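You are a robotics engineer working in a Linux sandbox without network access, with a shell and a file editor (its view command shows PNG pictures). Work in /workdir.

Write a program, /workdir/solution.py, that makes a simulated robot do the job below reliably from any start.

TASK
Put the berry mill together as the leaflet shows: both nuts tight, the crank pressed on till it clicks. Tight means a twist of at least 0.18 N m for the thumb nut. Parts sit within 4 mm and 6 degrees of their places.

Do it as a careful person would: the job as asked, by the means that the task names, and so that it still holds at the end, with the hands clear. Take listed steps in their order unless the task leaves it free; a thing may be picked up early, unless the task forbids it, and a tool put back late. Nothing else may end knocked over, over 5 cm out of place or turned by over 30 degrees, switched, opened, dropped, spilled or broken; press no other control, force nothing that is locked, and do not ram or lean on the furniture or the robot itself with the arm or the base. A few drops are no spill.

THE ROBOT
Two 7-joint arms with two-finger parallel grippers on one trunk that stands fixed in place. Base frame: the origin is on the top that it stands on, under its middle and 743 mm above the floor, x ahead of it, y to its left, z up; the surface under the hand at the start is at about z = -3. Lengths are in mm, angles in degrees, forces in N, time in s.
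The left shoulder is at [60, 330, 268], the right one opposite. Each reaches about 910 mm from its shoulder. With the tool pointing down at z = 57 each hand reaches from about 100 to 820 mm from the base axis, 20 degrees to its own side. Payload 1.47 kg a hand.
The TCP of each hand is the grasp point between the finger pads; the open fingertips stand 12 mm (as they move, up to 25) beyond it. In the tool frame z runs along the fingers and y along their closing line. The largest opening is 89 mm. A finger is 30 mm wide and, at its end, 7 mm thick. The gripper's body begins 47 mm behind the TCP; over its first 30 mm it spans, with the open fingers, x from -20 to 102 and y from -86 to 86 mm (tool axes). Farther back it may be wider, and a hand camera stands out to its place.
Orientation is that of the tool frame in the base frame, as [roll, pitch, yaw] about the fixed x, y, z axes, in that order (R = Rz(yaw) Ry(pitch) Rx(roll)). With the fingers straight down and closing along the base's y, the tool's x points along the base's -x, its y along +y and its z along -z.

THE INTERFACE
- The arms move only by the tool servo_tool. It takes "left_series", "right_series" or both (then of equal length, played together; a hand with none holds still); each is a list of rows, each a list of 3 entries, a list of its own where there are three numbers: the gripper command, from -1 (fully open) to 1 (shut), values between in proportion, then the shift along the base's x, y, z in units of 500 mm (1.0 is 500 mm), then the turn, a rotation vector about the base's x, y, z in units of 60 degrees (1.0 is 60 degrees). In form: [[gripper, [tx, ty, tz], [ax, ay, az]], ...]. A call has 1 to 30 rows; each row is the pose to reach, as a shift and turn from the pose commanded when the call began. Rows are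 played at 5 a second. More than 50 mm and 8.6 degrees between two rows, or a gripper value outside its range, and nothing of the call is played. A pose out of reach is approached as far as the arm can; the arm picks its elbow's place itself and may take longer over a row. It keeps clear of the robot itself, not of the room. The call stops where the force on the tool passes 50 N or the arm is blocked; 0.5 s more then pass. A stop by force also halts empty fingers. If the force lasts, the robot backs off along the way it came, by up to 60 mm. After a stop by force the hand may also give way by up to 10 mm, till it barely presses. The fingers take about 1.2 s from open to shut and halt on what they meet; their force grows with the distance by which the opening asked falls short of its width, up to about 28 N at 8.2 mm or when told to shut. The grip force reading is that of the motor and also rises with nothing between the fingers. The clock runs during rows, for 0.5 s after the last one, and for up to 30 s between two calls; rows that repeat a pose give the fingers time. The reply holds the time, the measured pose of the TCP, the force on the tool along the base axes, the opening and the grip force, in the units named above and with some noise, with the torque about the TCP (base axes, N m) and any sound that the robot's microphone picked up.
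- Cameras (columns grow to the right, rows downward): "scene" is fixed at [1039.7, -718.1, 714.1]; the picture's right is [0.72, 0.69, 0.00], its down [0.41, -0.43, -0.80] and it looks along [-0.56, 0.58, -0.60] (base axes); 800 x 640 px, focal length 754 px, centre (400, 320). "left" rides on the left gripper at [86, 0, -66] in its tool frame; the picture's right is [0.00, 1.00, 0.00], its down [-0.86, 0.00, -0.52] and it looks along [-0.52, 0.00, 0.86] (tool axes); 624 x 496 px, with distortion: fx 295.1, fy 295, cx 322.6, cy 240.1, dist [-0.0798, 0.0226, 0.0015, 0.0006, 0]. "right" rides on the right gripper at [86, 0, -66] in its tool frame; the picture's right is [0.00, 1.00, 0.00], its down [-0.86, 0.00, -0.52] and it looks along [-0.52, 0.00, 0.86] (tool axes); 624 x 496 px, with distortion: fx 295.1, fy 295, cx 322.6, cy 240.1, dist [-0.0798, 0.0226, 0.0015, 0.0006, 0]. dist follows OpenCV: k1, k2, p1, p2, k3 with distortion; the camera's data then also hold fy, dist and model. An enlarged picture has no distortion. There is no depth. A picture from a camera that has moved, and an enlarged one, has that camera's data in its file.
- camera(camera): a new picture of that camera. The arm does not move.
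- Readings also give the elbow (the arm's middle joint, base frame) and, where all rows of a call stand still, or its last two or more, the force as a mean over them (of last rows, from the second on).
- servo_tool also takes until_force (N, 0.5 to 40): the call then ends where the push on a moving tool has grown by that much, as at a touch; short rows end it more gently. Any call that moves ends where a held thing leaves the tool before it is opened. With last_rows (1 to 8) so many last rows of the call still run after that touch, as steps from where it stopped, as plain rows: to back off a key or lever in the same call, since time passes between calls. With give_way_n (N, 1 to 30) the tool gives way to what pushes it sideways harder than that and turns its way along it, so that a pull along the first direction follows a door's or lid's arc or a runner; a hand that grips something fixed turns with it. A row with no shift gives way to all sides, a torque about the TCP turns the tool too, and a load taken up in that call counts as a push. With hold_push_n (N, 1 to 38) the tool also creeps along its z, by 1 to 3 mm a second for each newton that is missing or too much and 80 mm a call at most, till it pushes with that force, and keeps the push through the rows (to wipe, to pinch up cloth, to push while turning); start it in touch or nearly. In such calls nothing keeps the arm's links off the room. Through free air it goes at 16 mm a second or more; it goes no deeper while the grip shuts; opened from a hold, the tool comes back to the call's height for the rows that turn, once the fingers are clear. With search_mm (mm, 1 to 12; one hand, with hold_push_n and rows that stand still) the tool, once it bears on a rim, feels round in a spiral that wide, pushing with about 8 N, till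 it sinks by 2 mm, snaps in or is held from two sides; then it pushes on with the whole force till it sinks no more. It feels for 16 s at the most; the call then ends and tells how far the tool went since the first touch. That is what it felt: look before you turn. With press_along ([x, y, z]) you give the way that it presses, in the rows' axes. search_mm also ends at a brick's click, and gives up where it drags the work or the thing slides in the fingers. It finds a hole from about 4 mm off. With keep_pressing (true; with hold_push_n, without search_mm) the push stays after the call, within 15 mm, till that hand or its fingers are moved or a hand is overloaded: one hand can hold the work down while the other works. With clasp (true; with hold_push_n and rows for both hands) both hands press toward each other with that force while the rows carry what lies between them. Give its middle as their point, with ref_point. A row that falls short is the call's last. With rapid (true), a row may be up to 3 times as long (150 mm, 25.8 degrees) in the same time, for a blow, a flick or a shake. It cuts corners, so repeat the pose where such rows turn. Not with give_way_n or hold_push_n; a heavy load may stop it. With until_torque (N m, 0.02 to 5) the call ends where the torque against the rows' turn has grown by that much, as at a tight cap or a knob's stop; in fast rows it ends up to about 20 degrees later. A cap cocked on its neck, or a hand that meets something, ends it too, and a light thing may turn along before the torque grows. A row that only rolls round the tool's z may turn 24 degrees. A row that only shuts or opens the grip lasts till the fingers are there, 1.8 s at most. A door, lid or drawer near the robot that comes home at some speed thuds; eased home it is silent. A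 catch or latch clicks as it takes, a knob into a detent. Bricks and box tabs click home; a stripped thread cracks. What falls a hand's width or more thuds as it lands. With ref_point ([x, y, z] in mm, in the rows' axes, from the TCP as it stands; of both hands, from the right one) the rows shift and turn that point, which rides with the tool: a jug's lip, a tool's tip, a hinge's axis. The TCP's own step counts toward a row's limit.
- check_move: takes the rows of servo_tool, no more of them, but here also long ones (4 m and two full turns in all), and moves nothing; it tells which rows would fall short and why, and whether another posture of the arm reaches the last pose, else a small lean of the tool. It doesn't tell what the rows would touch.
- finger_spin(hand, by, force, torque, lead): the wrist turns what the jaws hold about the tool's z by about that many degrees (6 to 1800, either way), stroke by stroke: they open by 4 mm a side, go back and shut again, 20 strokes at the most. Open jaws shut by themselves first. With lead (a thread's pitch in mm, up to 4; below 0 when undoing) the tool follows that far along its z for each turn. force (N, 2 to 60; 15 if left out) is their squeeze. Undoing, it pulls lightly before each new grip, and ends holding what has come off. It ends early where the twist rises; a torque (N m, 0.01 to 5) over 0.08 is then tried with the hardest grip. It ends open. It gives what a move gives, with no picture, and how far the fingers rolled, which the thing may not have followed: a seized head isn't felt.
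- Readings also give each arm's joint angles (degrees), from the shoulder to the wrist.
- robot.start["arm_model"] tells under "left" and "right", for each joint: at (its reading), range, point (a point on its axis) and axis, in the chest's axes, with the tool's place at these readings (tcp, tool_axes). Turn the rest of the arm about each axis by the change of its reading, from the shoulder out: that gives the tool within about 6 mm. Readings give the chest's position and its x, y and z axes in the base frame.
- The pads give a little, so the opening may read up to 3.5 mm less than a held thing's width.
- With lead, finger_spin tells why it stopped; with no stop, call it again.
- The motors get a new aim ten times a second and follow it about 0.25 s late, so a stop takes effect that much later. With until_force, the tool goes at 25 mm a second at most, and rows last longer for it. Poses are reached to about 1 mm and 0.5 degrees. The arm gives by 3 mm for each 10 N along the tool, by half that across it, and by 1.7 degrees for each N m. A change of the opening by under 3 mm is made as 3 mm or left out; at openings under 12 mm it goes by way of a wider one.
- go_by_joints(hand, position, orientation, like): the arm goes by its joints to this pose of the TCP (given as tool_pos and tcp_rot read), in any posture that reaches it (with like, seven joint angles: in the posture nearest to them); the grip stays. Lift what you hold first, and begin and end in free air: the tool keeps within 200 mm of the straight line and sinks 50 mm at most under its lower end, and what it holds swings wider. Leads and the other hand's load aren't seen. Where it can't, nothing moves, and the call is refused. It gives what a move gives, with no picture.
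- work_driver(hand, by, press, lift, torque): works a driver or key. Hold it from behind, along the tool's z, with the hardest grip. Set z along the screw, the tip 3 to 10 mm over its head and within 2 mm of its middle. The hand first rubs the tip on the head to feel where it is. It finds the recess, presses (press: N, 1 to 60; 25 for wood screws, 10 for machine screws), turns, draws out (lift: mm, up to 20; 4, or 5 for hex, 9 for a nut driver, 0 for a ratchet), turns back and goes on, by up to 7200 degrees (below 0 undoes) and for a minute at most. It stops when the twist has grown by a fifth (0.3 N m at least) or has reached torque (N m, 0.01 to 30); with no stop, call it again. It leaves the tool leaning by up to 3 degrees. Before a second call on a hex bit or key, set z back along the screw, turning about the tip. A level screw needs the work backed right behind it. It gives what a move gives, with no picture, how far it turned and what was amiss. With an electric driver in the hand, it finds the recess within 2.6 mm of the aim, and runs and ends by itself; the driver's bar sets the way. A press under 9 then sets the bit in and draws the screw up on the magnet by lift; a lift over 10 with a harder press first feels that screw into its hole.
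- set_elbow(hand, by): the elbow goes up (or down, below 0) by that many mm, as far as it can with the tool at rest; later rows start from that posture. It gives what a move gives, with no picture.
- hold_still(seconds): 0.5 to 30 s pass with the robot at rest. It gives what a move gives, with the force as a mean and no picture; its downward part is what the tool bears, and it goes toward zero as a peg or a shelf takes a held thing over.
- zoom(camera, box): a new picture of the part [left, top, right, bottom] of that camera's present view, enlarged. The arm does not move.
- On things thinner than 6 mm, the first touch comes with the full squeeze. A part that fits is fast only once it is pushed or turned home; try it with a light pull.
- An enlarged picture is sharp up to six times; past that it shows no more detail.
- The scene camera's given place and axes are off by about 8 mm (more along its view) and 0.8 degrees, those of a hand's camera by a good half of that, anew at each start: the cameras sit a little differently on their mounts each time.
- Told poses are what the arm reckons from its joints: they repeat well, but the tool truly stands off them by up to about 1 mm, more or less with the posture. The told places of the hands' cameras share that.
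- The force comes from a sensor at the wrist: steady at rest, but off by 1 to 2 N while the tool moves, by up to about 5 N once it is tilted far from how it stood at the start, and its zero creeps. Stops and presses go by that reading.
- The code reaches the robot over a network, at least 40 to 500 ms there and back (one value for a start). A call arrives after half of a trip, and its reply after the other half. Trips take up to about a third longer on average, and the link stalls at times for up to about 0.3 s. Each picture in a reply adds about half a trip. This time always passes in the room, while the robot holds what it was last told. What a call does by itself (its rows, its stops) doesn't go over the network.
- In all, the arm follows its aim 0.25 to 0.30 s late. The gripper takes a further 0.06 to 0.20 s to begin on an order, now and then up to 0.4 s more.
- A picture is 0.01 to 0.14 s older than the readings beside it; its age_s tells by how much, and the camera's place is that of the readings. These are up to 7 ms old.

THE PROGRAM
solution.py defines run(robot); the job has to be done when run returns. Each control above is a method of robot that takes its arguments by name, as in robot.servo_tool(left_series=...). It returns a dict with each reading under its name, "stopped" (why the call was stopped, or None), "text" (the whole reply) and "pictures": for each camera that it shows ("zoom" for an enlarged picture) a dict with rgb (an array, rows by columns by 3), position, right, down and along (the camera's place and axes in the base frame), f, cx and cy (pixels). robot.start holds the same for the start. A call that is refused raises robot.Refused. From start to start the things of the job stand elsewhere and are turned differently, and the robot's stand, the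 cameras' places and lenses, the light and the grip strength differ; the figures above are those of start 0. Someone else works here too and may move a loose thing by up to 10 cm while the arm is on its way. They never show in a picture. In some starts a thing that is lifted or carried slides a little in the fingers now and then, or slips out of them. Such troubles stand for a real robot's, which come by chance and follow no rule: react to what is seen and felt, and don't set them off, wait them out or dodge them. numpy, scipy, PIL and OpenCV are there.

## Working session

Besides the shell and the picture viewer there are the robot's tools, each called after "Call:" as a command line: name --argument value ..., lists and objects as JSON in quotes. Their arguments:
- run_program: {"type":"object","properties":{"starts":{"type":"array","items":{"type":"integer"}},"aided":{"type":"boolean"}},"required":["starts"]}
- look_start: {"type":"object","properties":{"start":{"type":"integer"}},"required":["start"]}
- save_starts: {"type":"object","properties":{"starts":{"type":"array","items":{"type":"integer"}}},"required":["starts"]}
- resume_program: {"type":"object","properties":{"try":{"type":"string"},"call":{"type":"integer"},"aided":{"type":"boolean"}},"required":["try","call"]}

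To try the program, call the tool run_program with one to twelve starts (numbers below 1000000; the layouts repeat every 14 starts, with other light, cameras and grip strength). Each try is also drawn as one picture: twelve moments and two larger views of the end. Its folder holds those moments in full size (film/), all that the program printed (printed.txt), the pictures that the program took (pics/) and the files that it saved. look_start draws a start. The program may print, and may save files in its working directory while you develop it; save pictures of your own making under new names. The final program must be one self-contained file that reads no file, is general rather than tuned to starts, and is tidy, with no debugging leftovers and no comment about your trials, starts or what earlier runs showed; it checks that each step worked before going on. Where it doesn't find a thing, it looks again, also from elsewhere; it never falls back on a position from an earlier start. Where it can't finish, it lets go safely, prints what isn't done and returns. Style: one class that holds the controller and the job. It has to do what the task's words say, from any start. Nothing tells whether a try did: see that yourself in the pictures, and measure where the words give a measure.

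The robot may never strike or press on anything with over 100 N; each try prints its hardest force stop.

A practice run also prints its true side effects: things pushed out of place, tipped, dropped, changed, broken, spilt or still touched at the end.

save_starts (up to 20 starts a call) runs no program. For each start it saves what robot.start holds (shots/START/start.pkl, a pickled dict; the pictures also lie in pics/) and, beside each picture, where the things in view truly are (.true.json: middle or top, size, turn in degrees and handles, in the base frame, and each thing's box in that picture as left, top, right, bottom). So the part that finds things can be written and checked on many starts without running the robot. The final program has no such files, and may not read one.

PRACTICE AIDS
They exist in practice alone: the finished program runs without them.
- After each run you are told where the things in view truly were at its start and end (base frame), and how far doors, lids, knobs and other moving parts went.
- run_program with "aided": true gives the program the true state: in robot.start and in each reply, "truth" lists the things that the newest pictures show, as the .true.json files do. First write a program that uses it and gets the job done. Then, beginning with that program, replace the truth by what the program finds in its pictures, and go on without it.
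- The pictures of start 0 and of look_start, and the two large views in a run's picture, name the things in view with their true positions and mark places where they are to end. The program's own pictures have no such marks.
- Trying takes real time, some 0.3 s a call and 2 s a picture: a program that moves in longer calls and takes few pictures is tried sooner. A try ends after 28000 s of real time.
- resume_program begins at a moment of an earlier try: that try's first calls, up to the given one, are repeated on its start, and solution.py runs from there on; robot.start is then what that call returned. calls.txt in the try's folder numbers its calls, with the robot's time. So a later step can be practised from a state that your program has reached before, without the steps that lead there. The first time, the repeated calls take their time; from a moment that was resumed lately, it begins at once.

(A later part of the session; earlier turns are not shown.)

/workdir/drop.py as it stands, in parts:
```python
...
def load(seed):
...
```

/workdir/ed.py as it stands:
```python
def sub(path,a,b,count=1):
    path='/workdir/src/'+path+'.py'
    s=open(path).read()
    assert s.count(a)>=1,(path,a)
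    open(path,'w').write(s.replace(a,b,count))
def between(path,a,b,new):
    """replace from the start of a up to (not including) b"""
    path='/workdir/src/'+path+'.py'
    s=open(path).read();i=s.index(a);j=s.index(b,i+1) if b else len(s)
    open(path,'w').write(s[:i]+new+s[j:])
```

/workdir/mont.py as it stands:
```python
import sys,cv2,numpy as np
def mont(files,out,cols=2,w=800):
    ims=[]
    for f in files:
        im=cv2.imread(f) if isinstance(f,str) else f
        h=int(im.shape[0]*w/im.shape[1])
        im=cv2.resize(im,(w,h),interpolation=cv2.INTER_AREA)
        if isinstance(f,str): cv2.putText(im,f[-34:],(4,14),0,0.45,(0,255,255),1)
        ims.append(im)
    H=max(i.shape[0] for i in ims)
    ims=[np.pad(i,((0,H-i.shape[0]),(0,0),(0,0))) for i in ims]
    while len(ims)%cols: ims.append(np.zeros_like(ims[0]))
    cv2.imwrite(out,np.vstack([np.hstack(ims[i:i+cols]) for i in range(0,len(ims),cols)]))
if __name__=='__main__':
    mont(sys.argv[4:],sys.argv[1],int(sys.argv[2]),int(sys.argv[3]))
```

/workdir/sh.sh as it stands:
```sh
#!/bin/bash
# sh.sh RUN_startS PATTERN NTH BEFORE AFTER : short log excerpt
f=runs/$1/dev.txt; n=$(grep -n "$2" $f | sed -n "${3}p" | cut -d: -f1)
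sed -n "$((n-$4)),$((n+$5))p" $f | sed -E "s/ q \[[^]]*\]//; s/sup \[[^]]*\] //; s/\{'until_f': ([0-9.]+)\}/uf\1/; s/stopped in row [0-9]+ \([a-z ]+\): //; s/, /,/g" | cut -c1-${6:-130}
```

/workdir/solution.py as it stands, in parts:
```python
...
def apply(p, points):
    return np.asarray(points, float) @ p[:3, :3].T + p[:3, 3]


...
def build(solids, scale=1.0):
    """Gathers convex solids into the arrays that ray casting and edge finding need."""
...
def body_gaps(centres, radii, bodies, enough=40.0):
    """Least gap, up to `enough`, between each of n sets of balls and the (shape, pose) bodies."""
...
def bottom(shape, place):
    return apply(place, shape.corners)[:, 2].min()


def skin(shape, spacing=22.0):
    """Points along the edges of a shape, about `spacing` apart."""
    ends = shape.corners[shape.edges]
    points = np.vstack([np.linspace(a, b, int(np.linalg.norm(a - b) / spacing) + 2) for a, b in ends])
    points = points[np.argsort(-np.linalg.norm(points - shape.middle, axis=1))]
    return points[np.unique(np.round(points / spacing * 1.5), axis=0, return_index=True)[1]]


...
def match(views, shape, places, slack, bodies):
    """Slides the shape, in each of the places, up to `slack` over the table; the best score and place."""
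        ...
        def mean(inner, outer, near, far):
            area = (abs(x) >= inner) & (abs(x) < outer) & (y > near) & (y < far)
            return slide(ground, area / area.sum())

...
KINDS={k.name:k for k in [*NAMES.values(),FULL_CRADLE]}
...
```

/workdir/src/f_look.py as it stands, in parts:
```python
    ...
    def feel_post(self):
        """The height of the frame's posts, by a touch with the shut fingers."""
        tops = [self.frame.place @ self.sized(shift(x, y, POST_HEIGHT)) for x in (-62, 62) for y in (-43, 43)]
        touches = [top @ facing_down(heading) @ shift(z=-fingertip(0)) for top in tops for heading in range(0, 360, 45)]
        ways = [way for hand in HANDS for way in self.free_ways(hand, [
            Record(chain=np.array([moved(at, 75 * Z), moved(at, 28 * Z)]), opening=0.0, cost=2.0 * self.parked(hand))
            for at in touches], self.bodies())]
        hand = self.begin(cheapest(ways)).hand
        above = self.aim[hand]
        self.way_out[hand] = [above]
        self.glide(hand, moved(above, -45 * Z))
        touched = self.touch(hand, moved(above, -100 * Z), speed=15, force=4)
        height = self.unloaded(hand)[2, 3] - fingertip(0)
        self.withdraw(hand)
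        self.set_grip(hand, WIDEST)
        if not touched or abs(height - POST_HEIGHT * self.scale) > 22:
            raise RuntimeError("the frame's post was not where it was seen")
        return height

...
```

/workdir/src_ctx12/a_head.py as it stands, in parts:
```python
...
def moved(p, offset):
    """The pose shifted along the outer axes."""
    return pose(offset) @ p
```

```bash
cd /workdir && python - <<'E'
from ed import *
sub('f_look','moved(above, -100 * Z), speed=15, force=4)','moved(above, -100 * Z), speed=8, force=4)')
E
bash sh.sh 056_start3053 "Trouble" 1 26 1 150; echo ......; bash sh.sh 056_start3053 "Trouble" 2 12 1 150
```

```text
 . 236 servo uf4  r [229.9,233.0,93.8] F [0.0,-0.3,-1.2] w 13.2  
SHORT FAIL right [22.5  2.9] [230. 234.  71.]
 . 237 servo uf4  r [229.9,233.0,93.8] F [-0.1,-0.3,-1.1] w 13.2  
SHORT FAIL right [22.5  2.8] [230. 234.  71.]
 . 238 servo   r [229.9,233.0,93.8] F [0.0,-0.3,-1.2] w 13.2  
SHORT FAIL right [32.4  2.9] [227. 234. 126.]
 . 239 servo   r [229.9,233.0,93.8] F [-0.1,-0.4,-1.2] w 13.2  
SHORT FAIL right [22.5  2.8] [230. 234.  71.]
sight #58 frame ok moved 0.0 0.0 agr [0. 0.] err [ 0.8  1.3 -1.1] yaw -0.1 tilt 0
check_hold #59 pan ok moved 0.2 0.1 agr [0.9  0.63] err [ 0.4  0.2 -1.7] yaw -0.1 tilt 2
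 . 242 servo uf4  r [229.9,233.0,93.8] F [0.0,-0.1,-1.1] w 13.2  
SHORT FAIL right [23.5  2.9] [225. 234.  71.]
 . 243 servo uf4  r [229.9,233.0,93.8] F [0.0,-0.3,-1.1] w 13.2  
SHORT FAIL right [23.5  2.9] [225. 234.  71.]
 . 244 servo   r [229.9,233.0,93.8] F [-0.1,-0.3,-1.0] w 13.2  
SHORT FAIL right [32.6  2.8] [230. 234. 126.]
 . 245 servo   r [229.9,233.0,93.8] F [0.0,-0.3,-1.1] w 13.2  
SHORT FAIL right [23.5  3. ] [225. 234.  71.]
sight #60 frame ok moved 0.0 0.0 agr [0. 0.] err [ 0.8  1.3 -1.1] yaw -0.1 tilt 0
check_hold #61 pan ok moved 0.1 0.1 agr [0.89 0.63] err [ 0.4  0.2 -1.7] yaw -0.1 tilt 2
 . 248 servo uf4  r [229.9,233.0,93.8] F [-0.1,-0.1,-1.2] w 13.2  
SHORT FAIL right [22.4  2.9] [231. 234.  71.]
 . 249 servo uf4  r [229.9,233.0,93.8] F [0.0,-0.2,-1.1] w 13.2  
SHORT FAIL right [22.4  2.8] [231. 234.  71.]
 . 250 servo   r [229.9,233.0,93.8] F [-0.2,-0.2,-1.0] w 13.2  
SHORT FAIL right [32.4  2.9] [225. 234. 126.]
Trouble: the pan does not go into its seat.
LAY pan [164.  96.  -2.] [0. 0. 1.]
......
neigh #104 [0.98]
sight #105 cap ok moved 1.0 0.1 agr [0.98 1.  ] err [ 0.2 -0.  -1.7] yaw -0.1 tilt 0
 . 379 servo   l [121.3,493.8,101.4] F [-0.1,0.6,-0.1] w 52.0  
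sight #106 cap ok moved 0.4 0.1 agr [0.98 1.  ] err [ 0.4 -0.3 -1.6] yaw -0.1 tilt 0
 . 381 servo uf8  l [111.3,481.8,43.6] F [-0.3,0.3,0.0] w 52.0  
sight #107 cap ok moved 0.2 0.1 agr [0.98 1.  ] err [ 0.5 -0.2 -1.4] yaw -0.1 tilt 0
 . 383 servo   l [111.4,481.9,43.7] F [-0.4,0.5,0.4] w 26.4  
 . 384 servo uf9  l [111.5,482.0,63.7] F [-0.1,0.3,-2.1] w 26.4  
 . 385 servo   l [132.4,506.4,159.5] F [-0.3,0.5,-2.1] w 26.4  
check_hold #108 cap ok moved 0.4 0.4 agr [0.98 0.98] err [ 0.7 -0.7 -0.8] yaw -0.1 tilt 0
 . 387 go_by   l [316.4,460.5,248.7] F [0.2,0.2,-2.3] w 26.4  
 . 388 go_by  STOP l [425.3,269.9,245.9] F [-1.9,-13.4,-2.2] w 0.0 DEV10 ['heard: thud','stopped (left hand): the held thing left the tool']
Trouble: the cap has slipped out of the fingers.
 . 389 go_by   l [472.4,157.0,244.6] F [-0.2,0.3,0.2] w 0.0  
```

```bash
cd /workdir && bash sh.sh 056_start3053 "Trouble" 2 0 400 150 | grep -v "go_by   \|^neigh\|servo   " | head -70
```

```text
Trouble: the cap has slipped out of the fingers.
seatview #109 lost True [-113.4  -23.9   26.4   -4.3   -0.3 -169.9]
seatview #110 lost True [-113.4  -24.3   26.3   -4.2   -0.5 -169.9]
seatview #111 lost True [-113.5  -24.4   26.4   -4.1   -0.5 -169.9]
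check_seat cap FAIL off [-113.5  -24.4   26.4   -4.1   -0.5 -169.9] err [-24.4  -2.1  25.1] yaw 9.9 tilt 0
close #112 cap [] [525. 363.  11.]
close #113 cap [(0.47,2),(0.44,0),(0.39,1),(0.39,1)] err [  9.2 -26.   24.5] yaw -0.3 tilt 0
examine #114 cap 0.40 err [  9.3 -25.9  24.6] yaw 0.1 tilt 0 up [ 0.  0. -1.] bottom 127.6
close #115 cap [] [365.  42.  11.]
close #116 cap [(0.19,1),(0.19,1),(0.11,0),(0.08,2)] err [-111.8 -400.  -102.5] yaw 37.8 tilt 0
examine #117 cap 0.19 err [-112.4 -400.5 -102.7] yaw -44.8 tilt 0 up [1. 0. 0.] bottom -0.2
close #118 cap [] [525. 363.  11.]
close #119 cap [(0.41,2),(0.39,0),(0.0,1),(0.0,1)] err [-121.5 -437.6 -103.1] yaw -34.5 tilt 0
examine #120 cap 0.52 err [-114.3 -401.3  -88.2] yaw -35.2 tilt 0 up [0.3  0.04 0.95] bottom 11.0
close #121 cap [] [-106. -106.   11.]
begin left cost 0.1 open 34 z [-0. -0. -1.]
sight #123 hopper ok moved 2.6 0.3 agr [0.94 0.93] err [ 1.  -0.6 -0.9] yaw -0.3 tilt 0
sight #124 hopper ok moved 0.3 0.1 agr [0.93 0.84] err [ 1.  -0.3 -0.9] yaw -0.3 tilt 0
 . 437 servo uf8  l [317.7,-189.9,85.8] F [0.0,0.3,0.1] w 34.0  
sight #125 hopper ok moved 0.3 0.1 agr [0.93 0.8 ] err [ 1.  -0.3 -1.2] yaw -0.3 tilt 0
 . 440 servo uf9  l [317.6,-189.6,105.8] F [0.3,0.3,-1.8] w 7.6  
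check_hold #126 hopper ok moved 1.0 0.1 agr [0.93 0.83] err [ 1.2  0.5 -1.3] yaw -0.3 tilt 0
LAY hopper [ 535. -225.   -2.] [0. 0. 1.]
begin left cost 0.2 open 13 z [ 0.  0. -1.]
 . 445 servo uf4  l [515.7,-190.2,94.0] F [0.3,0.5,-1.4] w 7.6  
 . 446 servo uf3.0 STOP l [515.8,-190.3,86.0] F [0.2,-0.1,-0.1] w 7.6  ['touch']
 . 447 servo uf3.0 STOP l [515.7,-190.4,86.0] F [0.3,0.0,0.1] w 7.6  ['touch']
sight #127 hopper ok moved 1.2 0.2 agr [0.92 0.89] err [ 0.8 -0.  -0.7] yaw 0.2 tilt 0
begin left cost 0.5 open 53 z [ 0.17  0.26 -0.95]
Trouble: the cap has been moved.
close #129 cap [] [438. 826.  11.]
close #130 cap [] [ 329. -128.   15.]
close #131 cap [] [283.  85.  11.]
close #132 cap [] [438. 826.  11.]
close #133 cap [(0.14,2),(0.12,1),(0.12,1),(0.13,0)] err [-581.1 -385.4 -103.1] yaw 30.1 tilt 0
examine #134 cap 0.10 err [-581.6 -374.8 -102.5] yaw -19.3 tilt 0 up [-1. -0.  0.] bottom -0.1
close #135 cap [] [284.  84.  11.]
close #136 cap [] [438. 826.  11.]
close #137 cap [] [-93. 257.  11.]
close #138 cap [(0.03,1),(0.03,1),(0.03,2)] err [-597.   -53.4 -102.5] yaw -18.9 tilt 0
close #139 cap [(0.39,1),(0.39,1),(0.16,0),(0.0,2)] err [ 149.3 -490.3 -102.5] yaw 25.7 tilt 0
examine #140 cap 0.57 err [ 137.3 -487.   -85. ] yaw 7.2 tilt 0 up [-0.99  0.05 -0.1 ] bottom 14.6
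begin right cost 0.3 open 34 z [-0. -0. -1.]
sight #142 hopper ok moved 1.6 0.2 agr [0.92 0.95] err [-0.7  0.5 -0.6] yaw 0.0 tilt 0
sight #143 hopper ok moved 0.2 0.1 agr [0.93 0.87] err [-0.7  0.6 -0.4] yaw 0.0 tilt 0
 . 523 servo uf8  r [554.2,-258.6,86.2] F [-0.3,-0.3,0.2] w 33.5  
sight #144 hopper ok moved 0.6 0.0 agr [0.93 0.84] err [-0.2  0.8 -0.6] yaw 0.1 tilt 0
 . 526 servo uf9  r [554.3,-258.1,106.2] F [-0.7,0.0,-1.2] w 7.6  
check_hold #145 hopper ok moved 1.0 0.2 agr [0.92 0.84] err [ 0.2  0.5 -0.3] yaw 0.1 tilt 0
LAY hopper [ 355. -135.   -2.] [0. 0. 1.]
begin right cost 0.3 open 13 z [ 0.  0. -1.]
 . 531 servo uf4  r [376.3,-170.0,93.8] F [-0.5,-0.1,-1.2] w 7.6  
 . 532 servo uf3.0 STOP r [376.2,-169.6,86.7] F [-0.4,-0.1,-1.4] w 7.6  ['touch']
 . 533 servo uf3.0 STOP r [376.5,-169.5,86.8] F [-0.5,-0.4,-1.3] w 7.6  ['touch']
sight #146 hopper ok moved 0.8 0.5 agr [0.93 0.88] err [-0.2  1.3 -0.8] yaw -0.5 tilt 0
begin right cost 3.4 open 89 z [ 0.7   0.34 -0.63]
Trouble: the cap has been moved.
close #148 cap [(0.11,1),(0.11,1),(0.1,0),(0.07,2)] err [ -0.5 -52.8  -1.5] yaw 11.7 tilt 90
close #149 cap [] [ 580. -214.   14.]
close #150 cap [(0.06,0),(0.05,1),(0.05,1),(0.05,2)] err [ -19.9 -380.8 -103.1] yaw -35.1 tilt 0
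close #151 cap [(0.17,2),(0.12,0),(0.0,1),(0.0,1)] err [ -44.1 -381.3 -103.1] yaw 34.6 tilt 0
examine #152 cap 0.11 err [ -44.1 -381.2 -103. ] yaw 34.6 tilt 0 up [ 0. -0. -1.] bottom 0.0
close #153 cap [(0.15,1),(0.15,1),(0.1,2),(0.1,0)] err [-256.3 -706.5 -102.5] yaw -6.5 tilt 0
examine #154 cap 0.07 err [-255.8 -707.6 -102.4] yaw 28.2 tilt 0 up [-1.  0. -0.] bottom 0.1
close #155 cap [(0.16,2),(0.15,0),(0.11,1),(0.11,1)] err [ -43.2 -381.3 -103. ] yaw 42.4 tilt 0
examine #156 cap 0.34 err [ -46.2 -393.1 -129.2] yaw 34.5 tilt 0 up [-0.32  0.07  0.94] bottom -30.9
close #157 cap [(0.28,0),(0.19,1),(0.18,1),(0.0,2)] err [-118.3 -452.7 -103.1] yaw -39.0 tilt 0
examine #158 cap 0.35 err [-121.8 -453.1 -108.2] yaw -42.9 tilt 0 up [-0.11 -0.12  0.99] bottom -9.1
close #159 cap [(0.0,0),(0.0,1),(0.0,1),(0.0,2)] err [-186.2 -408.5 -103.1] yaw -43.0 tilt 0
close #160 cap [(0.11,0),(0.05,1),(0.05,1),(0.05,2)] err [ -66.4 -748.4 -103.1] yaw 3.5 tilt 0
```

```bash
cd /workdir && bash sh.sh 056_start3053 "Trouble" 4 0 500 150 | grep -v "go_by   \|^neigh\|servo   \|^close.*\[\] \|^sight" | grep -v "^close.*err \[ *-\?[0-9.]* *-\?[0-9]\{3\}" | grep -v "^examine.*err \[ *-\?[0-9.]* *-\?[0-9]\{3\}" | head -60; sed -n 203,322p src/f_look.py
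```

```text
Trouble: the cap has been moved.
close #148 cap [(0.11,1),(0.11,1),(0.1,0),(0.07,2)] err [ -0.5 -52.8  -1.5] yaw 11.7 tilt 90
close #165 cap [(0.79,1),(0.79,1),(0.35,2),(0.35,0)] err [ 0.2 -1.1 -1.5] yaw 8.6 tilt 90
examine #166 cap 0.80 err [ 0.5  0.  -2.3] yaw 35.4 tilt 90 up [-1. -0.  0.] bottom -0.9
Trouble: no hand finds a free way to the work.
close #168 cap [(0.83,1),(0.83,1),(0.25,2),(0.21,0)] err [ 0.4  0.7 -2.3] yaw -18.4 tilt 90
examine #169 cap 0.79 err [ 0.6  1.2 -1.5] yaw 5.2 tilt 90 up [-1. -0.  0.] bottom -0.0
begin left cost 3.8 open 89 z [ 0.71 -0.04 -0.71]
 . 641 servo uf8  l [543.4,455.4,19.6] F [1.1,0.6,2.0] w 88.8  
 . 644 servo uf9  l [543.0,455.6,38.8] F [-0.2,0.7,-2.4] w 68.4  
check_hold #174 cap ok moved 3.4 1.6 agr [0.99 1.  ] err [ 1.  -0.1  0.5] yaw 33.4 tilt 90
LAY cap [278.  -0.  11.] [-1.  0.  0.]
647 REFUSED go_by_joints it found no way there; nothing moved [585. 462. 218.] [ -0.  -2. -14. 133. -37.  18. -11.]
begin left cost 5.5 open 73 z [-0.71  0.   -0.71]
 . 652 servo uf4  l [278.3,-1.0,30.2] F [-0.3,0.8,-2.1] w 68.4  
 . 653 servo uf3.0 STOP l [277.8,-0.8,24.0] F [0.3,0.6,-0.8] w 68.4  ['touch']
 . 654 servo uf3.0 STOP l [277.6,-0.7,24.2] F [0.0,0.6,-2.0] w 68.4  ['touch']
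begin left cost 1.8 open 89 z [ 0.5   0.   -0.87]
 . 665 servo uf8  l [247.5,-2.4,25.1] F [-0.2,0.6,-0.2] w 88.8  
 . 668 servo uf9  l [247.5,-1.0,45.6] F [-0.2,0.6,-2.4] w 68.4  
check_hold #180 cap ok moved 2.3 4.7 agr [0.98 0.99] err [ 0.8  0.2 -2.4] yaw 6.5 tilt 90
LAY cap [265.   0.  -2.] [0. 0. 1.]
begin left cost 5.4 open 73 z [ 0.75  0.43 -0.5 ]
 . 675 servo uf4  l [254.8,-6.7,34.9] F [-0.2,0.6,-2.0] w 68.4  
 . 676 servo uf3.0 STOP l [254.7,-6.7,29.0] F [-0.3,0.3,0.2] w 68.4  ['touch']
 . 677 servo uf3.0 STOP l [254.7,-6.2,29.1] F [-0.2,0.3,-1.9] w 68.4  ['touch']
begin left cost 0.3 open 53 z [ 0.  0. -1.]
 . 688 servo uf8  l [263.3,-1.7,41.2] F [-0.3,0.7,0.3] w 52.0  
 . 691 servo uf9  l [263.5,-1.6,61.5] F [0.2,0.5,-2.0] w 26.4  
 . 692 servo  STOP l [263.4,-2.2,161.9] F [-0.2,0.7,0.0] w 0.0  ['heard: thud','the held thing left the tool']
Trouble: the cap has slipped out of the fingers.
close #186 cap [(0.92,0),(0.36,2),(0.38,1),(0.38,1)] err [ 0.8 -0.6 -2. ] yaw 0.0 tilt 0
examine #187 cap 0.97 err [ 1.  -0.8 -1.9] yaw 0.0 tilt 0 up [ 0. -0.  1.] bottom 0.1
begin left cost 0.3 open 53 z [ 0.  0. -1.]
 . 707 servo uf8  l [263.4,-4.0,41.2] F [0.1,0.5,0.4] w 52.4  
 . 710 servo uf9  l [264.0,-4.1,61.6] F [0.4,0.6,-1.8] w 26.4  
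check_hold #192 cap ok moved 1.0 0.4 agr [0.99 0.98] err [ 1.7  0.5 -0.4] yaw -0.1 tilt 0
 . 713 go_by  STOP l [399.5,105.7,207.6] F [4.3,5.5,1.7] w 0.0  ['heard: thud','stopped (left hand): the held thing left the tool']
Trouble: the cap has slipped out of the fingers.
close #193 cap [(0.88,0),(0.38,1),(0.38,1),(0.28,2)] err [ 0.5  0.6 -2. ] yaw 0.3 tilt 0
examine #194 cap 0.94 err [ 0.8  0.4 -0.9] yaw 0.3 tilt 0 up [-0.  0.  1.] bottom 1.2
begin left cost 0.3 open 34 z [ 0.22  0.13 -0.97]
 . 728 servo uf8  l [372.7,-179.0,85.8] F [0.1,0.5,0.3] w 34.0  
Trouble: the hopper has been moved.
begin right cost 3.4 open 80 z [-0.02 -0.26 -0.97]
 . 740 servo uf8  r [338.0,-70.1,38.9] F [-0.3,-0.3,0.2] w 80.0  
 . 743 servo uf9  r [338.8,-69.4,58.9] F [-0.3,-0.3,-2.2] w 68.4  
check_hold #203 cap ok moved 1.5 1.1 agr [0.99 0.98] err [-0.3 -0.2 -0.7] yaw 0.3 tilt 0
begin right cost 0.2 open 73 z [-0.02 -0.24 -0.97]
check_hold #205 cap ok moved 0.5 0.2 agr [0.99 0.98] err [-0.9  0.5 -0.9] yaw -0.5 tilt 1
check_hold #207 cap ok moved 0.7 0.2 agr [0.99 0.98] err [-1.4  0.3 -1.4] yaw -0.1 tilt 1
 . 752 servo uf4  r [431.6,159.7,178.1] F [-0.6,-0.1,-2.0] w 68.4  
 . 753 servo uf3.0 STOP r [431.5,160.1,141.0] F [-0.3,-0.6,-1.6] w 68.4  ['touch']
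 . 754 servo uf3.0 STOP r [431.4,160.0,141.0] F [-0.3,-0.3,-1.6] w 68.4  ['touch']
seatview #208 lost False [-0.  -0.2  0.2 -0.  -0.2  0.6]
check_seat cap ok off [-0.  -0.2  0.2 -0.  -0.2  0.6] err [-1.5  0.4 -0.8] yaw 0.3 tilt 0
== fit nut | call 757 t 1361.3 real 1550 sim 1115 cpu 324 MB 547
begin left cost 0.6 open 50 z [-0. -0. -1.]
 . 766 servo uf8  l [513.8,546.9,28.2] F [0.1,0.4,0.3] w 50.0  
 . 769 servo uf9  l [513.6,546.8,48.3] F [0.2,0.4,-0.1] w 23.2  
    # ------------------------------------------------------ finding things

    def add(self, kind, place, seat=None):
        self.things.append(Record(kind=kind, shape=build(kind.solids, self.scale), place=place, seat=seat,
                                  seats=None, grip=None, hold=None, lost=False, tried=[]))
        return self.things[-1]

    def place_at(self, thing, place):
        """Notes a thing's new place; what sits in the frame goes with it."""
        thing.place, thing.lost = place, False
        for part in self.mill() if thing is self.frame else ():
            part.place, part.lost = place @ self.sized(part.seat), False

    def right_way_round(self, kind, views, place):
        """Some things look nearly the same turned about; their marks tell which way they lie."""
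        if not kind.marks:
            return place
        marks, shape = build(kind.marks, self.scale), build(kind.solids, self.scale)

        def marked(each):
            suits, shown = np.array([agreement(view, marks, each, [(shape, each)]) for view in views]).T
            return support_of(views, marks, each, [(shape, each)]) + (suits - 0.5) @ shown / (shown.sum() + 0.01)

        return max((place, settle(views, shape, place @ turn(Z, 180), (), 3.0).place), key=marked)

    def candidates(self, kind, view, spot, level, faces, masks):
        """Fits of such a thing to the view, near the spot and lying on each of the faces, the best first."""
        shape, fits = build(kind.solids, self.scale), []
        for down, flips in faces:
            score, place = search([view], kind, shape, down, level, spot, masks)
            if score > 0.25:
                fit = settle([view], shape, place, self.scenery())
                fits.append(Record(rating=fit.rating * score ** 0.3, place=fit.place, flips=flips))
        return by_evidence([view], shape, fits)

    def guesses(self, kind, faces, refuted=()):
        """Places where the overviews show something like a thing of the kind, one for each spot, the best first."""
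        shape, others, found = build(kind.solids, self.scale), self.scenery(), []
        level = self.table + shape.middle[2] - shape.corners[:, 2].min()
        for spot in likely_spots(self.views, shape, others, (400, 0, level), 800):
            room = body_gaps(spot[None, None], [0.0], others)[0]
            if (len(found) < 7 and inside(self.outline, spot) > 0 and room > 6
                    and all(np.linalg.norm(spot - each) > 20 for each in refuted)):
                found.append(best_of(fit for view in nearest_views(self.views, spot, others)
                                     for fit in self.candidates(kind, view, spot, self.table, faces, others)))
                found[-1].rating *= min(1, 0.4 + room / 40)
        return [fit.place for fit in sorted(found, key=lambda fit: -fit.rating) if fit.rating > 0]

    def examine(self, kind, guess, disturbed):
        """Fits such a thing to a close view of a guessed place; to views from two sides if it may lie anyhow."""
        shape, others, views, fits = build(kind.solids, self.scale), self.scenery(), [], []
        middle, level = apply(guess, shape.middle), bottom(shape, guess)
        masks = [body for body in others if not disturbed or body[0].stuff[0] in (shape.stuff[0], ROBOT)]
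        facing = self.hand_facing(shape, guess, others)
        for hand in self.go_round(middle, 240 + shape.radius, STEEP_DIPS, others, facing):
            views.append(self.look_at(hand, shape, fits[0].place if fits else guess))
            if fits:
                fits = by_evidence(views, shape, [perch(views, shape, fit.place, others) for fit in fits])
                break
            fits = [fit for fit in self.candidates(kind, views[0], middle, level, kind.faces, masks)
                    if fit.rating > 0.12]
            doubt = disturbed or any(fit.flips and fit.evidence > 0.9 * fits[0].evidence for fit in fits)
            if not fits or fits[0].rating > SURE and not doubt:
                break
        best = best_of(fits[:1])
        if best.rating > FAIRLY_SURE:
            best.place = self.right_way_round(kind, views, best.place)
        return best

    def find(self, kind, last=None, thoroughly=True):
        """The place of a thing of the kind that is not yet known, or that is lost since it was at the last place.
        A thorough search takes new overviews if need be."""
        shape, disturbed = build(kind.solids, self.scale), last is not None
        sweeps = [(hand, [last[:2, 3] * (1, SIDE[hand])]) for hand in sorted(HANDS, key=self.parked) if disturbed]
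        sweeps += [(hand, spots) for spots in (OVERVIEWS, FURTHER_OVERVIEWS) for hand in HANDS if thoroughly]
        fits, refuted = [], []
        for hand, spots in [(None, [])] + sweeps:
            self.sweep(hand, spots)
            faces = [face for face in kind.faces if disturbed or hand or not face[1]]
            guesses = self.guesses(kind, faces, refuted)[:3]
            refuted += [apply(guess, shape.middle) for guess in guesses]
            for guess in guesses[:1] + [last] * (disturbed and hand is None) + guesses[1:]:
                fits.append(self.examine(kind, guess, disturbed))
                if fits[-1].rating > SURE:
                    return fits[-1].place
            if hand and best_of(fits).rating > FAIRLY_SURE:
                return best_of(fits).place
        raise RuntimeError(f"the {kind.name} is not to be seen")

    def find_part(self, kind, thoroughly=True):
        place = self.find(kind, thoroughly=thoroughly)
        for part, offset in IN_CRADLE if kind is FULL_CRADLE else [(kind, np.eye(4))]:
            self.add(part, place @ self.sized(offset))

    def find_again(self, thing):
        """Looks for a thing that is not where it was believed to be."""
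        last = thing.place
        if thing.seats and np.linalg.norm((last - self.frame.place)[:2, 3]) < 110:
            self.check_seat(thing)
            if not thing.lost:
                return
        sought = thing.kind
        if thing is self.frame:
            sought = kind("frame", [Record(corners=apply(part.seat, each.corners), stuff=each.stuff, smooth=each.smooth)
                                    for part in self.mill() for each in part.kind.solids])
            for part in self.mill():
                part.lost = True
        self.views = [self.look(camera) for camera in CAMERAS]
        place = self.find(sought, last)
        if thing is self.frame and apart(place, last)[1] > 90:
            place = place @ turn(Z, 180)
        self.place_at(thing, place)

    def look_around(self):
        self.views = [self.look(camera) for camera in CAMERAS[::-1]]
        self.find_room(doubt=25)
        for hand in HANDS[::-1]:
            self.sweep(hand, OVERVIEWS)
        self.find_room(doubt=15)
```

```bash
cd /workdir && export OMP_NUM_THREADS=1 && python ck.py 056_start3053 110 114 120 140 2>&1 | tail -3
```

```text
(no output)
```

View /workdir/v/a.png

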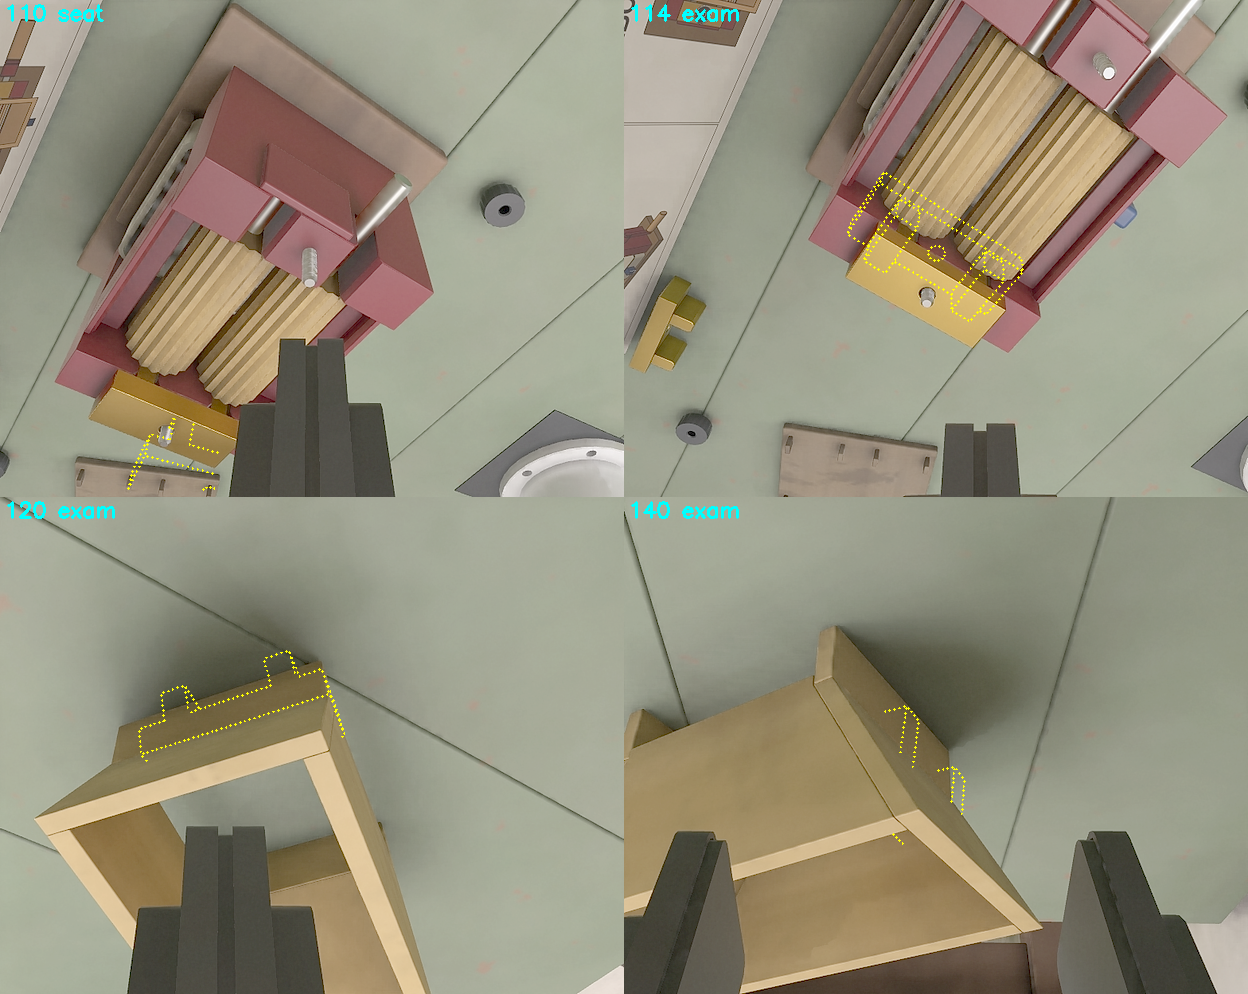

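```bash
cd /workdir && grep -n "^def perch" -A32 src/e_see.py; grep -n "^def by_evidence" -A22 src/e_see.py; grep -n "^def body_gaps" -A22 src/b_solid.py; cat st.py; sed -n 1,200p src/x_log.py | grep -n "examine" -A8 | head -40
```

```text
402:def perch(views, shape, place, others):
403-    """Fits a thing that the first view shows at the place, but that may lie higher and askew on something."""
404-    ray = views[0].place[:3, 3] - apply(place, shape.middle)
405-    fits = [settle(views, shape, moved(place, lift * ray / ray[2]), others, 10, level=False)
406-            for lift in (3, 10, 18, 30)]
407-    again = settle(views, shape, best_of(fits).place, others, 10, level=False)
408-    return best_of([settle(views, shape, place, others), again] + fits, 0.12)
409-
410-
411-def fit_leaflet(views, guess, table, others):
412-    """The leaflet's place and scale, by its edges, and their support."""
413-    foot = moved(guess, (0, 0, table - guess[2, 3])) @ shift(y=-96)
414-
415-    def placed(numbers):
416-        return foot @ shift(*numbers[:2]) @ turn(Z, numbers[2]) @ shift(y=96 * (1 + numbers[3]))
417-
418-    def model(numbers, view):
419-        local = inverse(view.place) @ placed(numbers)
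420-        return pose(local[:3, 3] / (1 + numbers[3]), local[:3, :3])
421-
422-    numbers, support = fit_edges(views, build(LEAFLET.solids[:1]), model, (10, 10, 3, 0.04), others, (12, 9, 6, 4, 3))
423-    return Record(place=placed(numbers), scale=1 + numbers[3], support=support)
424-
425-
381:def by_evidence(views, shape, fits):
382-    """Fits of a thing on its different faces, the likeliest first: more edges at stake weigh more."""
383-    for fit in fits:
384-        edges = sum(len(edge_points(view, shape, inverse(view.place) @ fit.place, ())[0]) for view in views)
385-        fit.evidence = fit.rating * edges ** 0.35
386-    return sorted(fits, key=lambda fit: -fit.evidence)
387-
388-
389-def best_of(fits, margin=0.0):
390-    """The best of the fits; the first, unless another beats it by the margin."""
391-    fits = list(fits)
392-    return max(fits, key=lambda fit: fit.rating + margin * (fit is fits[0]), default=Record(rating=0.0, place=None))
393-
394-
395-def track(views, shape, place, others, spread):
396-    """Fits a thing near the place where it was; where that suits poorly, also from places round about."""
397-    fit = settle(views, shape, place, others, spread)
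398-    offsets = circle(5, sides=6) if fit.rating < 0.6 else ()
399-    return best_of([fit] + [settle(views, shape, moved(place, (x, y, 0)), others, spread) for x, y in offsets], 0.1)
400-
401-
402-def perch(views, shape, place, others):
403-    """Fits a thing that the first view shows at the place, but that may lie higher and askew on something."""
86:def body_gaps(centres, radii, bodies, enough=40.0):
87-    """Least gap, up to `enough`, between each of n sets of balls and the (shape, pose) bodies."""
88-    points, radii = centres.reshape(-1, 3), np.tile(radii, len(centres))
89-    gaps = np.full(len(points), enough)
90-    for shape, place in bodies:
91-        local = (points - place[:3, 3]) @ place[:3, :3]
92-        near = np.flatnonzero(box_distance(local, shape.lows.min(0), shape.highs.max(0)) - radii < gaps)
93-        for some in np.array_split(near, len(near) // 4000 + 1) if len(near) else ():
94-            planes = np.maximum.reduceat(local[some] @ shape.normals.T - shape.levels, shape.first, axis=1)
95-            boxes = box_distance(local[some, None], shape.lows, shape.highs)
96-            distance = np.where(planes < 0, planes, np.maximum(planes, boxes)).min(1)
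97-            gaps[some] = np.minimum(gaps[some], distance - radii[some])
98-    return gaps.reshape(centres.shape[:2]).min(1)
99-
100-
101-def ball_gaps(centres, radii, others, other_radii):
102-    """Least gap between each of n sets of balls and other balls (one set, or one for each)."""
103-    squares = ((centres ** 2).sum(-1)[..., None] - 2 * centres @ others.swapaxes(-1, -2)
104-               + (others ** 2).sum(-1)[..., None, :])
105-    return (np.sqrt(np.maximum(squares, 0)) - radii[:, None] - other_radii).min((1, 2))
106-
107-
108-def bottom(shape, place):
exec(open('solution.py').read())
import types
def state(path):
    st,pics=Un(open(path,'rb')).load()
    m=MillBuilder.__new__(MillBuilder);m.__dict__.update(st);m.robot=types.SimpleNamespace(start={'pictures':pics});m.views=[]
    m.__dict__.setdefault('out_of_reach',{h:[] for h in HANDS})
    for r in st.get('raws',[]):
        p=dict(r['picture']);p['rgb']=cv2.imdecode(p['rgb'],1);v=make_view(r['camera'],p,r['mount'],r['balls']);v.table=r['table'];v.rgb=p['rgb'];v.raw=r;m.views.append(v)
    return m
print=builtins.print
56:    def examine(s,kind,guess,d):
57:        r=MillBuilder.examine(s,kind,guess,d)
58:        if r.place is not None and (d or r.rating<SURE): print('examine',s.keep('exam',kind,guess,r.place),kind.name,'%.2f'%r.rating,s.err(kind,r.place),'up',r.place[2,:3].round(2),'bottom %.1f'%(bottom(build(kind.solids,s.scale),r.place)-s.table))
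59-        return r
60-    def glide(s,h,*a,**k):
61-        r=MillBuilder.glide(s,h,*a,**k)
62-        if r and 'falls short' in r: print('SHORT FAIL',h,np.round(apart(s.tool(h),a[-1]),1),a[-1][:3,3].round())
63-        return r
64-    def verdict(s):
65-        T={}
66-        for c in CAMERAS:
```

```bash
cd /workdir && cat ck.py | head -30; grep -n "def keep" -A10 src/x_log.py; ls runs | tail -70 | tr '\n' ' '; du -sh runs; df -h /workdir | tail -1
```

```text
exec(open('solution.py').read())
import sys,glob
from mont import mont
def rec(run,n):
    D=pickle.load(open(glob.glob(f'runs/{run}/chk/{n:03}.pkl')[0],'rb'));r=D['raw'];p=dict(r['picture']);p['rgb']=cv2.imdecode(p['rgb'],1)
    v=make_view(r['camera'],p,r['mount'],r['balls']);v.table=r['table'];v.rgb=p['rgb']
    D=Record(**D);D.v=v;D.k=KINDS[D.kind];D.shape=build(D.k.solids,D.scale)
    D.oth=fixtures(D.table)[1:]+[(build(LEAFLET.solids,D.leaf[1]),D.leaf[0])]+[(build(KINDS[k].solids,D.scale),q) for k,q in D.others]
    D.T=[t for t in r['truth'] or [] if NAMES.get(t['name']) is D.k];D.n=n
    return D
def err(D,place):
    c=apply(place,D.shape.middle)
    return min((c-t['centre'] for t in D.T),key=np.linalg.norm).round(1) if D.T else None
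def draw(v,bodies,others=()):
    im=np.sqrt(v.rgb[...,::-1]*255.).astype(np.uint8).copy()
    for sh,p in bodies:
        loc=inverse(v.place)@p;pts,n=edge_points(v,sh,loc,list(others),5.)
        for q in project(v,apply(loc,pts)): cv2.circle(im,(int(q[0]*8),int(q[1]*8)),7,(0,255,255),-1,shift=3)
    return im
if __name__=='__main__' and len(sys.argv)>2 and sys.argv[0]=='ck.py':
    ims=[]
    for n in sys.argv[2:]:
        D=rec(sys.argv[1],int(n.rstrip('br')));im=draw(D.v,[] if n[-1]=='r' else [(D.shape,D.before if n[-1]=='b' else D.after)],D.oth);cv2.putText(im,f'{n} {D.tag}',(4,20),0,.7,(255,255,0),2);ims.append(im)
    mont(ims,'v/a.png',2 if len(ims)<5 else 3,624 if len(ims)<5 else 450)
26:    def keep(s,tag,kind,before,after,without=None,**more):
27-        os.makedirs('chk',exist_ok=True);s.nchk+=1
28-        pickle.dump(dict(tag=tag,raw=s.lastraw,kind=kind.name,before=before,after=after,scale=s.scale,table=s.table,leaf=(s.leaflet.place,s.leaflet.scale),others=[(t.kind.name,t.place) for t in s.things if t is not without and not t.lost],**more),open(f'chk/{s.nchk:03}.pkl','wb'));return f'#{s.nchk}'
29-    def wrap(s,name,hand,thing,*a):
30-        b=thing.place;SC.clear();res='ok'
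31-        try: return getattr(MillBuilder,name)(s,hand,*a)
32-        except RuntimeError as e: res='FAIL '+str(e);raise
33-        finally: print(name,s.keep(name,thing.kind,b,thing.place,thing,hand=hand),thing.kind.name,res,'moved %.1f %.1f'%apart(b,thing.place),'sup',np.round(SC.get('sup',[]),2).tolist()[-6:],'agr',np.round(SC.get('agr',[0])[-1],2),s.err(thing.kind,thing.place))
34-    def sight(s,h,t,sp): return s.wrap('sight',h,t,t,sp)
35-    def check_hold(s,h): return s.wrap('check_hold',h,s.load[h])
36-    def go_round(s,*a):
042_start2813 042_start2814 043_start2809 044_start200 045_start200 046_start2807 046_start2813 046_start2815 046_start2816 046_start2817 046_start2818 046_start2819 046_start2820 047_start2821 047_start2822 047_start2823 047_start2824 047_start2825 047_start2826 047_start2827 047_start2828 048_start2822 048_start2823 048_start2829 048_start2830 048_start2831 048_start2832 050_start2822 050_start2830 050_start2833 050_start2836 050_start2839 050_start2841 050_start2842 050_start2844 051_start2822 051_start2845 051_start2846 051_start2847 051_start2848 051_start2849 051_start2850 051_start2853 052_start3010 052_start3011 052_start3012 052_start3013 052_start3014 052_start3015 052_start3016 053_start3017 053_start3018 053_start3019 053_start3020 053_start3021 053_start3022 053_start3023 054_start3023 055_start3032 055_start3034 055_start3035 055_start3037 055_start3049 055_start3051 056_start3034 056_start3053 056_start3061 056_start3062 056_start3067 056_start3076 16G	runs
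/dev/vda        252G   18G   64G  22% /
```

```bash
cd /workdir && export OMP_NUM_THREADS=1 && cat > t102.py <<'E'
import sys,re,glob
exec(open('solution.py').read())
print=builtins.print
rows=[]
for f in sorted(glob.glob('runs/0[3-5]*/dev.txt')):
    for l in open(f):
        m=re.match(r'examine #(\d+) ([a-z ]+) ([0-9.]+) err \[([^\]]*)\]',l)
        if m and float(m[3])>0.38 and m[2]!='frame':
            try: D=pickle.load(open(f.replace('dev.txt',f'chk/{int(m[1]):03}.pkl'),'rb'))
            except Exception as e: continue
            sh=build(KINDS[D['kind']].solids,D['scale']);pts=apply(D['after'],skin(sh))
            oth=[(build(KINDS[k].solids,D['scale']),q) for k,q in D['others']]
            g=body_gaps(pts[:,None],[0.],oth)
            e=np.linalg.norm(np.array(m[4].split(),float))
            rows.append((e>12,f[5:-8],m[1],m[2],float(m[3]),round(e),round(g.min(),1),round((g<0).mean(),2),round(bottom(sh,D['after'])-D['table'],1)))
print('true',sum(not r[0] for r in rows),'false',sum(r[0] for r in rows))
for r in sorted(rows):
    if r[0] or r[6]<0 or r[4]<0.55: print(*r)
E
python t102.py
```

```text
true 129 false 7
False 031_start142 39 long roller 0.68 3 -1.9 0.07 5.4
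False 031_start146 3 pan 0.49 1 40.0 0.0 -0.8
False 037_start191 74 long roller 0.59 1 -3.2 0.02 -0.1
False 039_start209 76 nut 0.42 2 40.0 0.0 -0.3
False 042_start2807 48 long roller 0.59 9 -3.8 0.27 0.2
False 042_start2807 58 long roller 0.53 8 -3.8 0.22 0.2
False 042_start2807 72 long roller 0.52 9 -3.7 0.27 0.0
False 042_start2807 76 long roller 0.56 9 -3.8 0.22 0.4
False 042_start2813 36 long roller 0.62 9 -3.6 0.31 0.1
False 042_start2813 44 long roller 0.63 11 -3.8 0.29 0.0
False 042_start2813 50 long roller 0.64 10 -3.9 0.19 0.3
False 042_start2813 52 long roller 0.58 10 -3.5 0.31 0.0
False 042_start2813 58 long roller 0.6 11 -3.6 0.31 0.1
False 042_start2813 60 long roller 0.61 10 -3.4 0.29 -0.1
False 051_start2850 91 cap 0.89 2 -0.6 0.1 6.6
False 056_start3053 194 cap 0.94 1 -2.4 0.08 1.2
True 031_start146 13 pan 0.49 891 40.0 0.0 -5.8
True 031_start146 5 pan 0.46 891 40.0 0.0 -6.1
True 037_start191 59 long roller 0.49 16 0.1 0.0 7.5
True 051_start2850 85 cap 0.58 13 -3.3 0.2 -1.9
True 056_start3053 114 cap 0.4 37 0.2 0.0 127.6
True 056_start3053 120 cap 0.52 426 -3.0 0.15 11.0
True 056_start3053 140 cap 0.57 513 -3.9 0.25 14.6
```

```bash
cd /workdir && export OMP_NUM_THREADS=1 && sed -i 's/(g<0).mean()/(g<-1).mean()/' t102.py && python t102.py | awk '{print $2,$3,$(NF-4),$(NF-3),$(NF-2),$(NF-1)}' | column -t; grep -n "^def settle" -A22 src/e_see.py; grep -n "^def skin" -A10 src/b_solid.py
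```

```text
366:def settle(views, shape, place, others, spread=6.0, level=True):
367-    """Fits a thing to the views that show it best: how well it suits, and its place.
368-    A level thing keeps its height and its tilt."""
369-    middle = apply(place, shape.middle)
370-    worth = np.array([agreement(view, shape, place, others)[1] * view.f / np.linalg.norm(middle - view.place[:3, 3])
371-                      * (1.0 if view.camera in HANDS else 0.2) for view in views])
372-    views = [views[i] for i in np.argsort(-worth)[:4] if worth[i] > 0.3 * worth.max()]
373-    if not views:
374-        return Record(rating=0.0, place=place)
375-    reaches = [reach for reach in WIDE_REACHES if reach <= max(worth.max() * spread * 1.5, 4)] + [2]
376-    spreads = (spread, spread, 0.3, 0.2, 0.2, spread) if level else np.full(6, spread)
377-    place, support = refine(views, shape, place, spreads, others, reaches)
378-    return Record(rating=support * suitability(views, shape, place, others), place=place)
379-
380-
381-def by_evidence(views, shape, fits):
382-    """Fits of a thing on its different faces, the likeliest first: more edges at stake weigh more."""
383-    for fit in fits:
384-        edges = sum(len(edge_points(view, shape, inverse(view.place) @ fit.place, ())[0]) for view in views)
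385-        fit.evidence = fit.rating * edges ** 0.35
386-    return sorted(fits, key=lambda fit: -fit.evidence)
387-
388-
112:def skin(shape, spacing=22.0):
113-    """Points along the edges of a shape, about `spacing` apart."""
114-    ends = shape.corners[shape.edges]
115-    points = np.vstack([np.linspace(a, b, int(np.linalg.norm(a - b) / spacing) + 2) for a, b in ends])
116-    points = points[np.argsort(-np.linalg.norm(points - shape.middle, axis=1))]
117-    return points[np.unique(np.round(points / spacing * 1.5), axis=0, return_index=True)[1]]
118-
119-bash: column: command not found
```

```bash
cd /workdir && export OMP_NUM_THREADS=1 && python t102.py | awk 'NR>1{print $2,$3,$(NF-4),$(NF-3),$(NF-2),$(NF-1)}'
```

```text
031_start142 39 0.68 3 -1.9 0.03
031_start146 3 0.49 1 40.0 0.0
037_start191 74 0.59 1 -3.2 0.02
039_start209 76 0.42 2 40.0 0.0
042_start2807 48 0.59 9 -3.8 0.2
042_start2807 58 0.53 8 -3.8 0.2
042_start2807 72 0.52 9 -3.7 0.16
042_start2807 76 0.56 9 -3.8 0.2
042_start2813 36 0.62 9 -3.6 0.09
042_start2813 44 0.63 11 -3.8 0.14
042_start2813 50 0.64 10 -3.9 0.17
042_start2813 52 0.58 10 -3.5 0.09
042_start2813 58 0.6 11 -3.6 0.17
042_start2813 60 0.61 10 -3.4 0.09
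051_start2850 91 0.89 2 -0.6 0.0
056_start3053 194 0.94 1 -2.4 0.08
031_start146 13 0.49 891 40.0 0.0
031_start146 5 0.46 891 40.0 0.0
037_start191 59 0.49 16 0.1 0.0
051_start2850 85 0.58 13 -3.3 0.15
056_start3053 114 0.4 37 0.2 0.0
056_start3053 120 0.52 426 -3.0 0.15
056_start3053 140 0.57 513 -3.9 0.18
```

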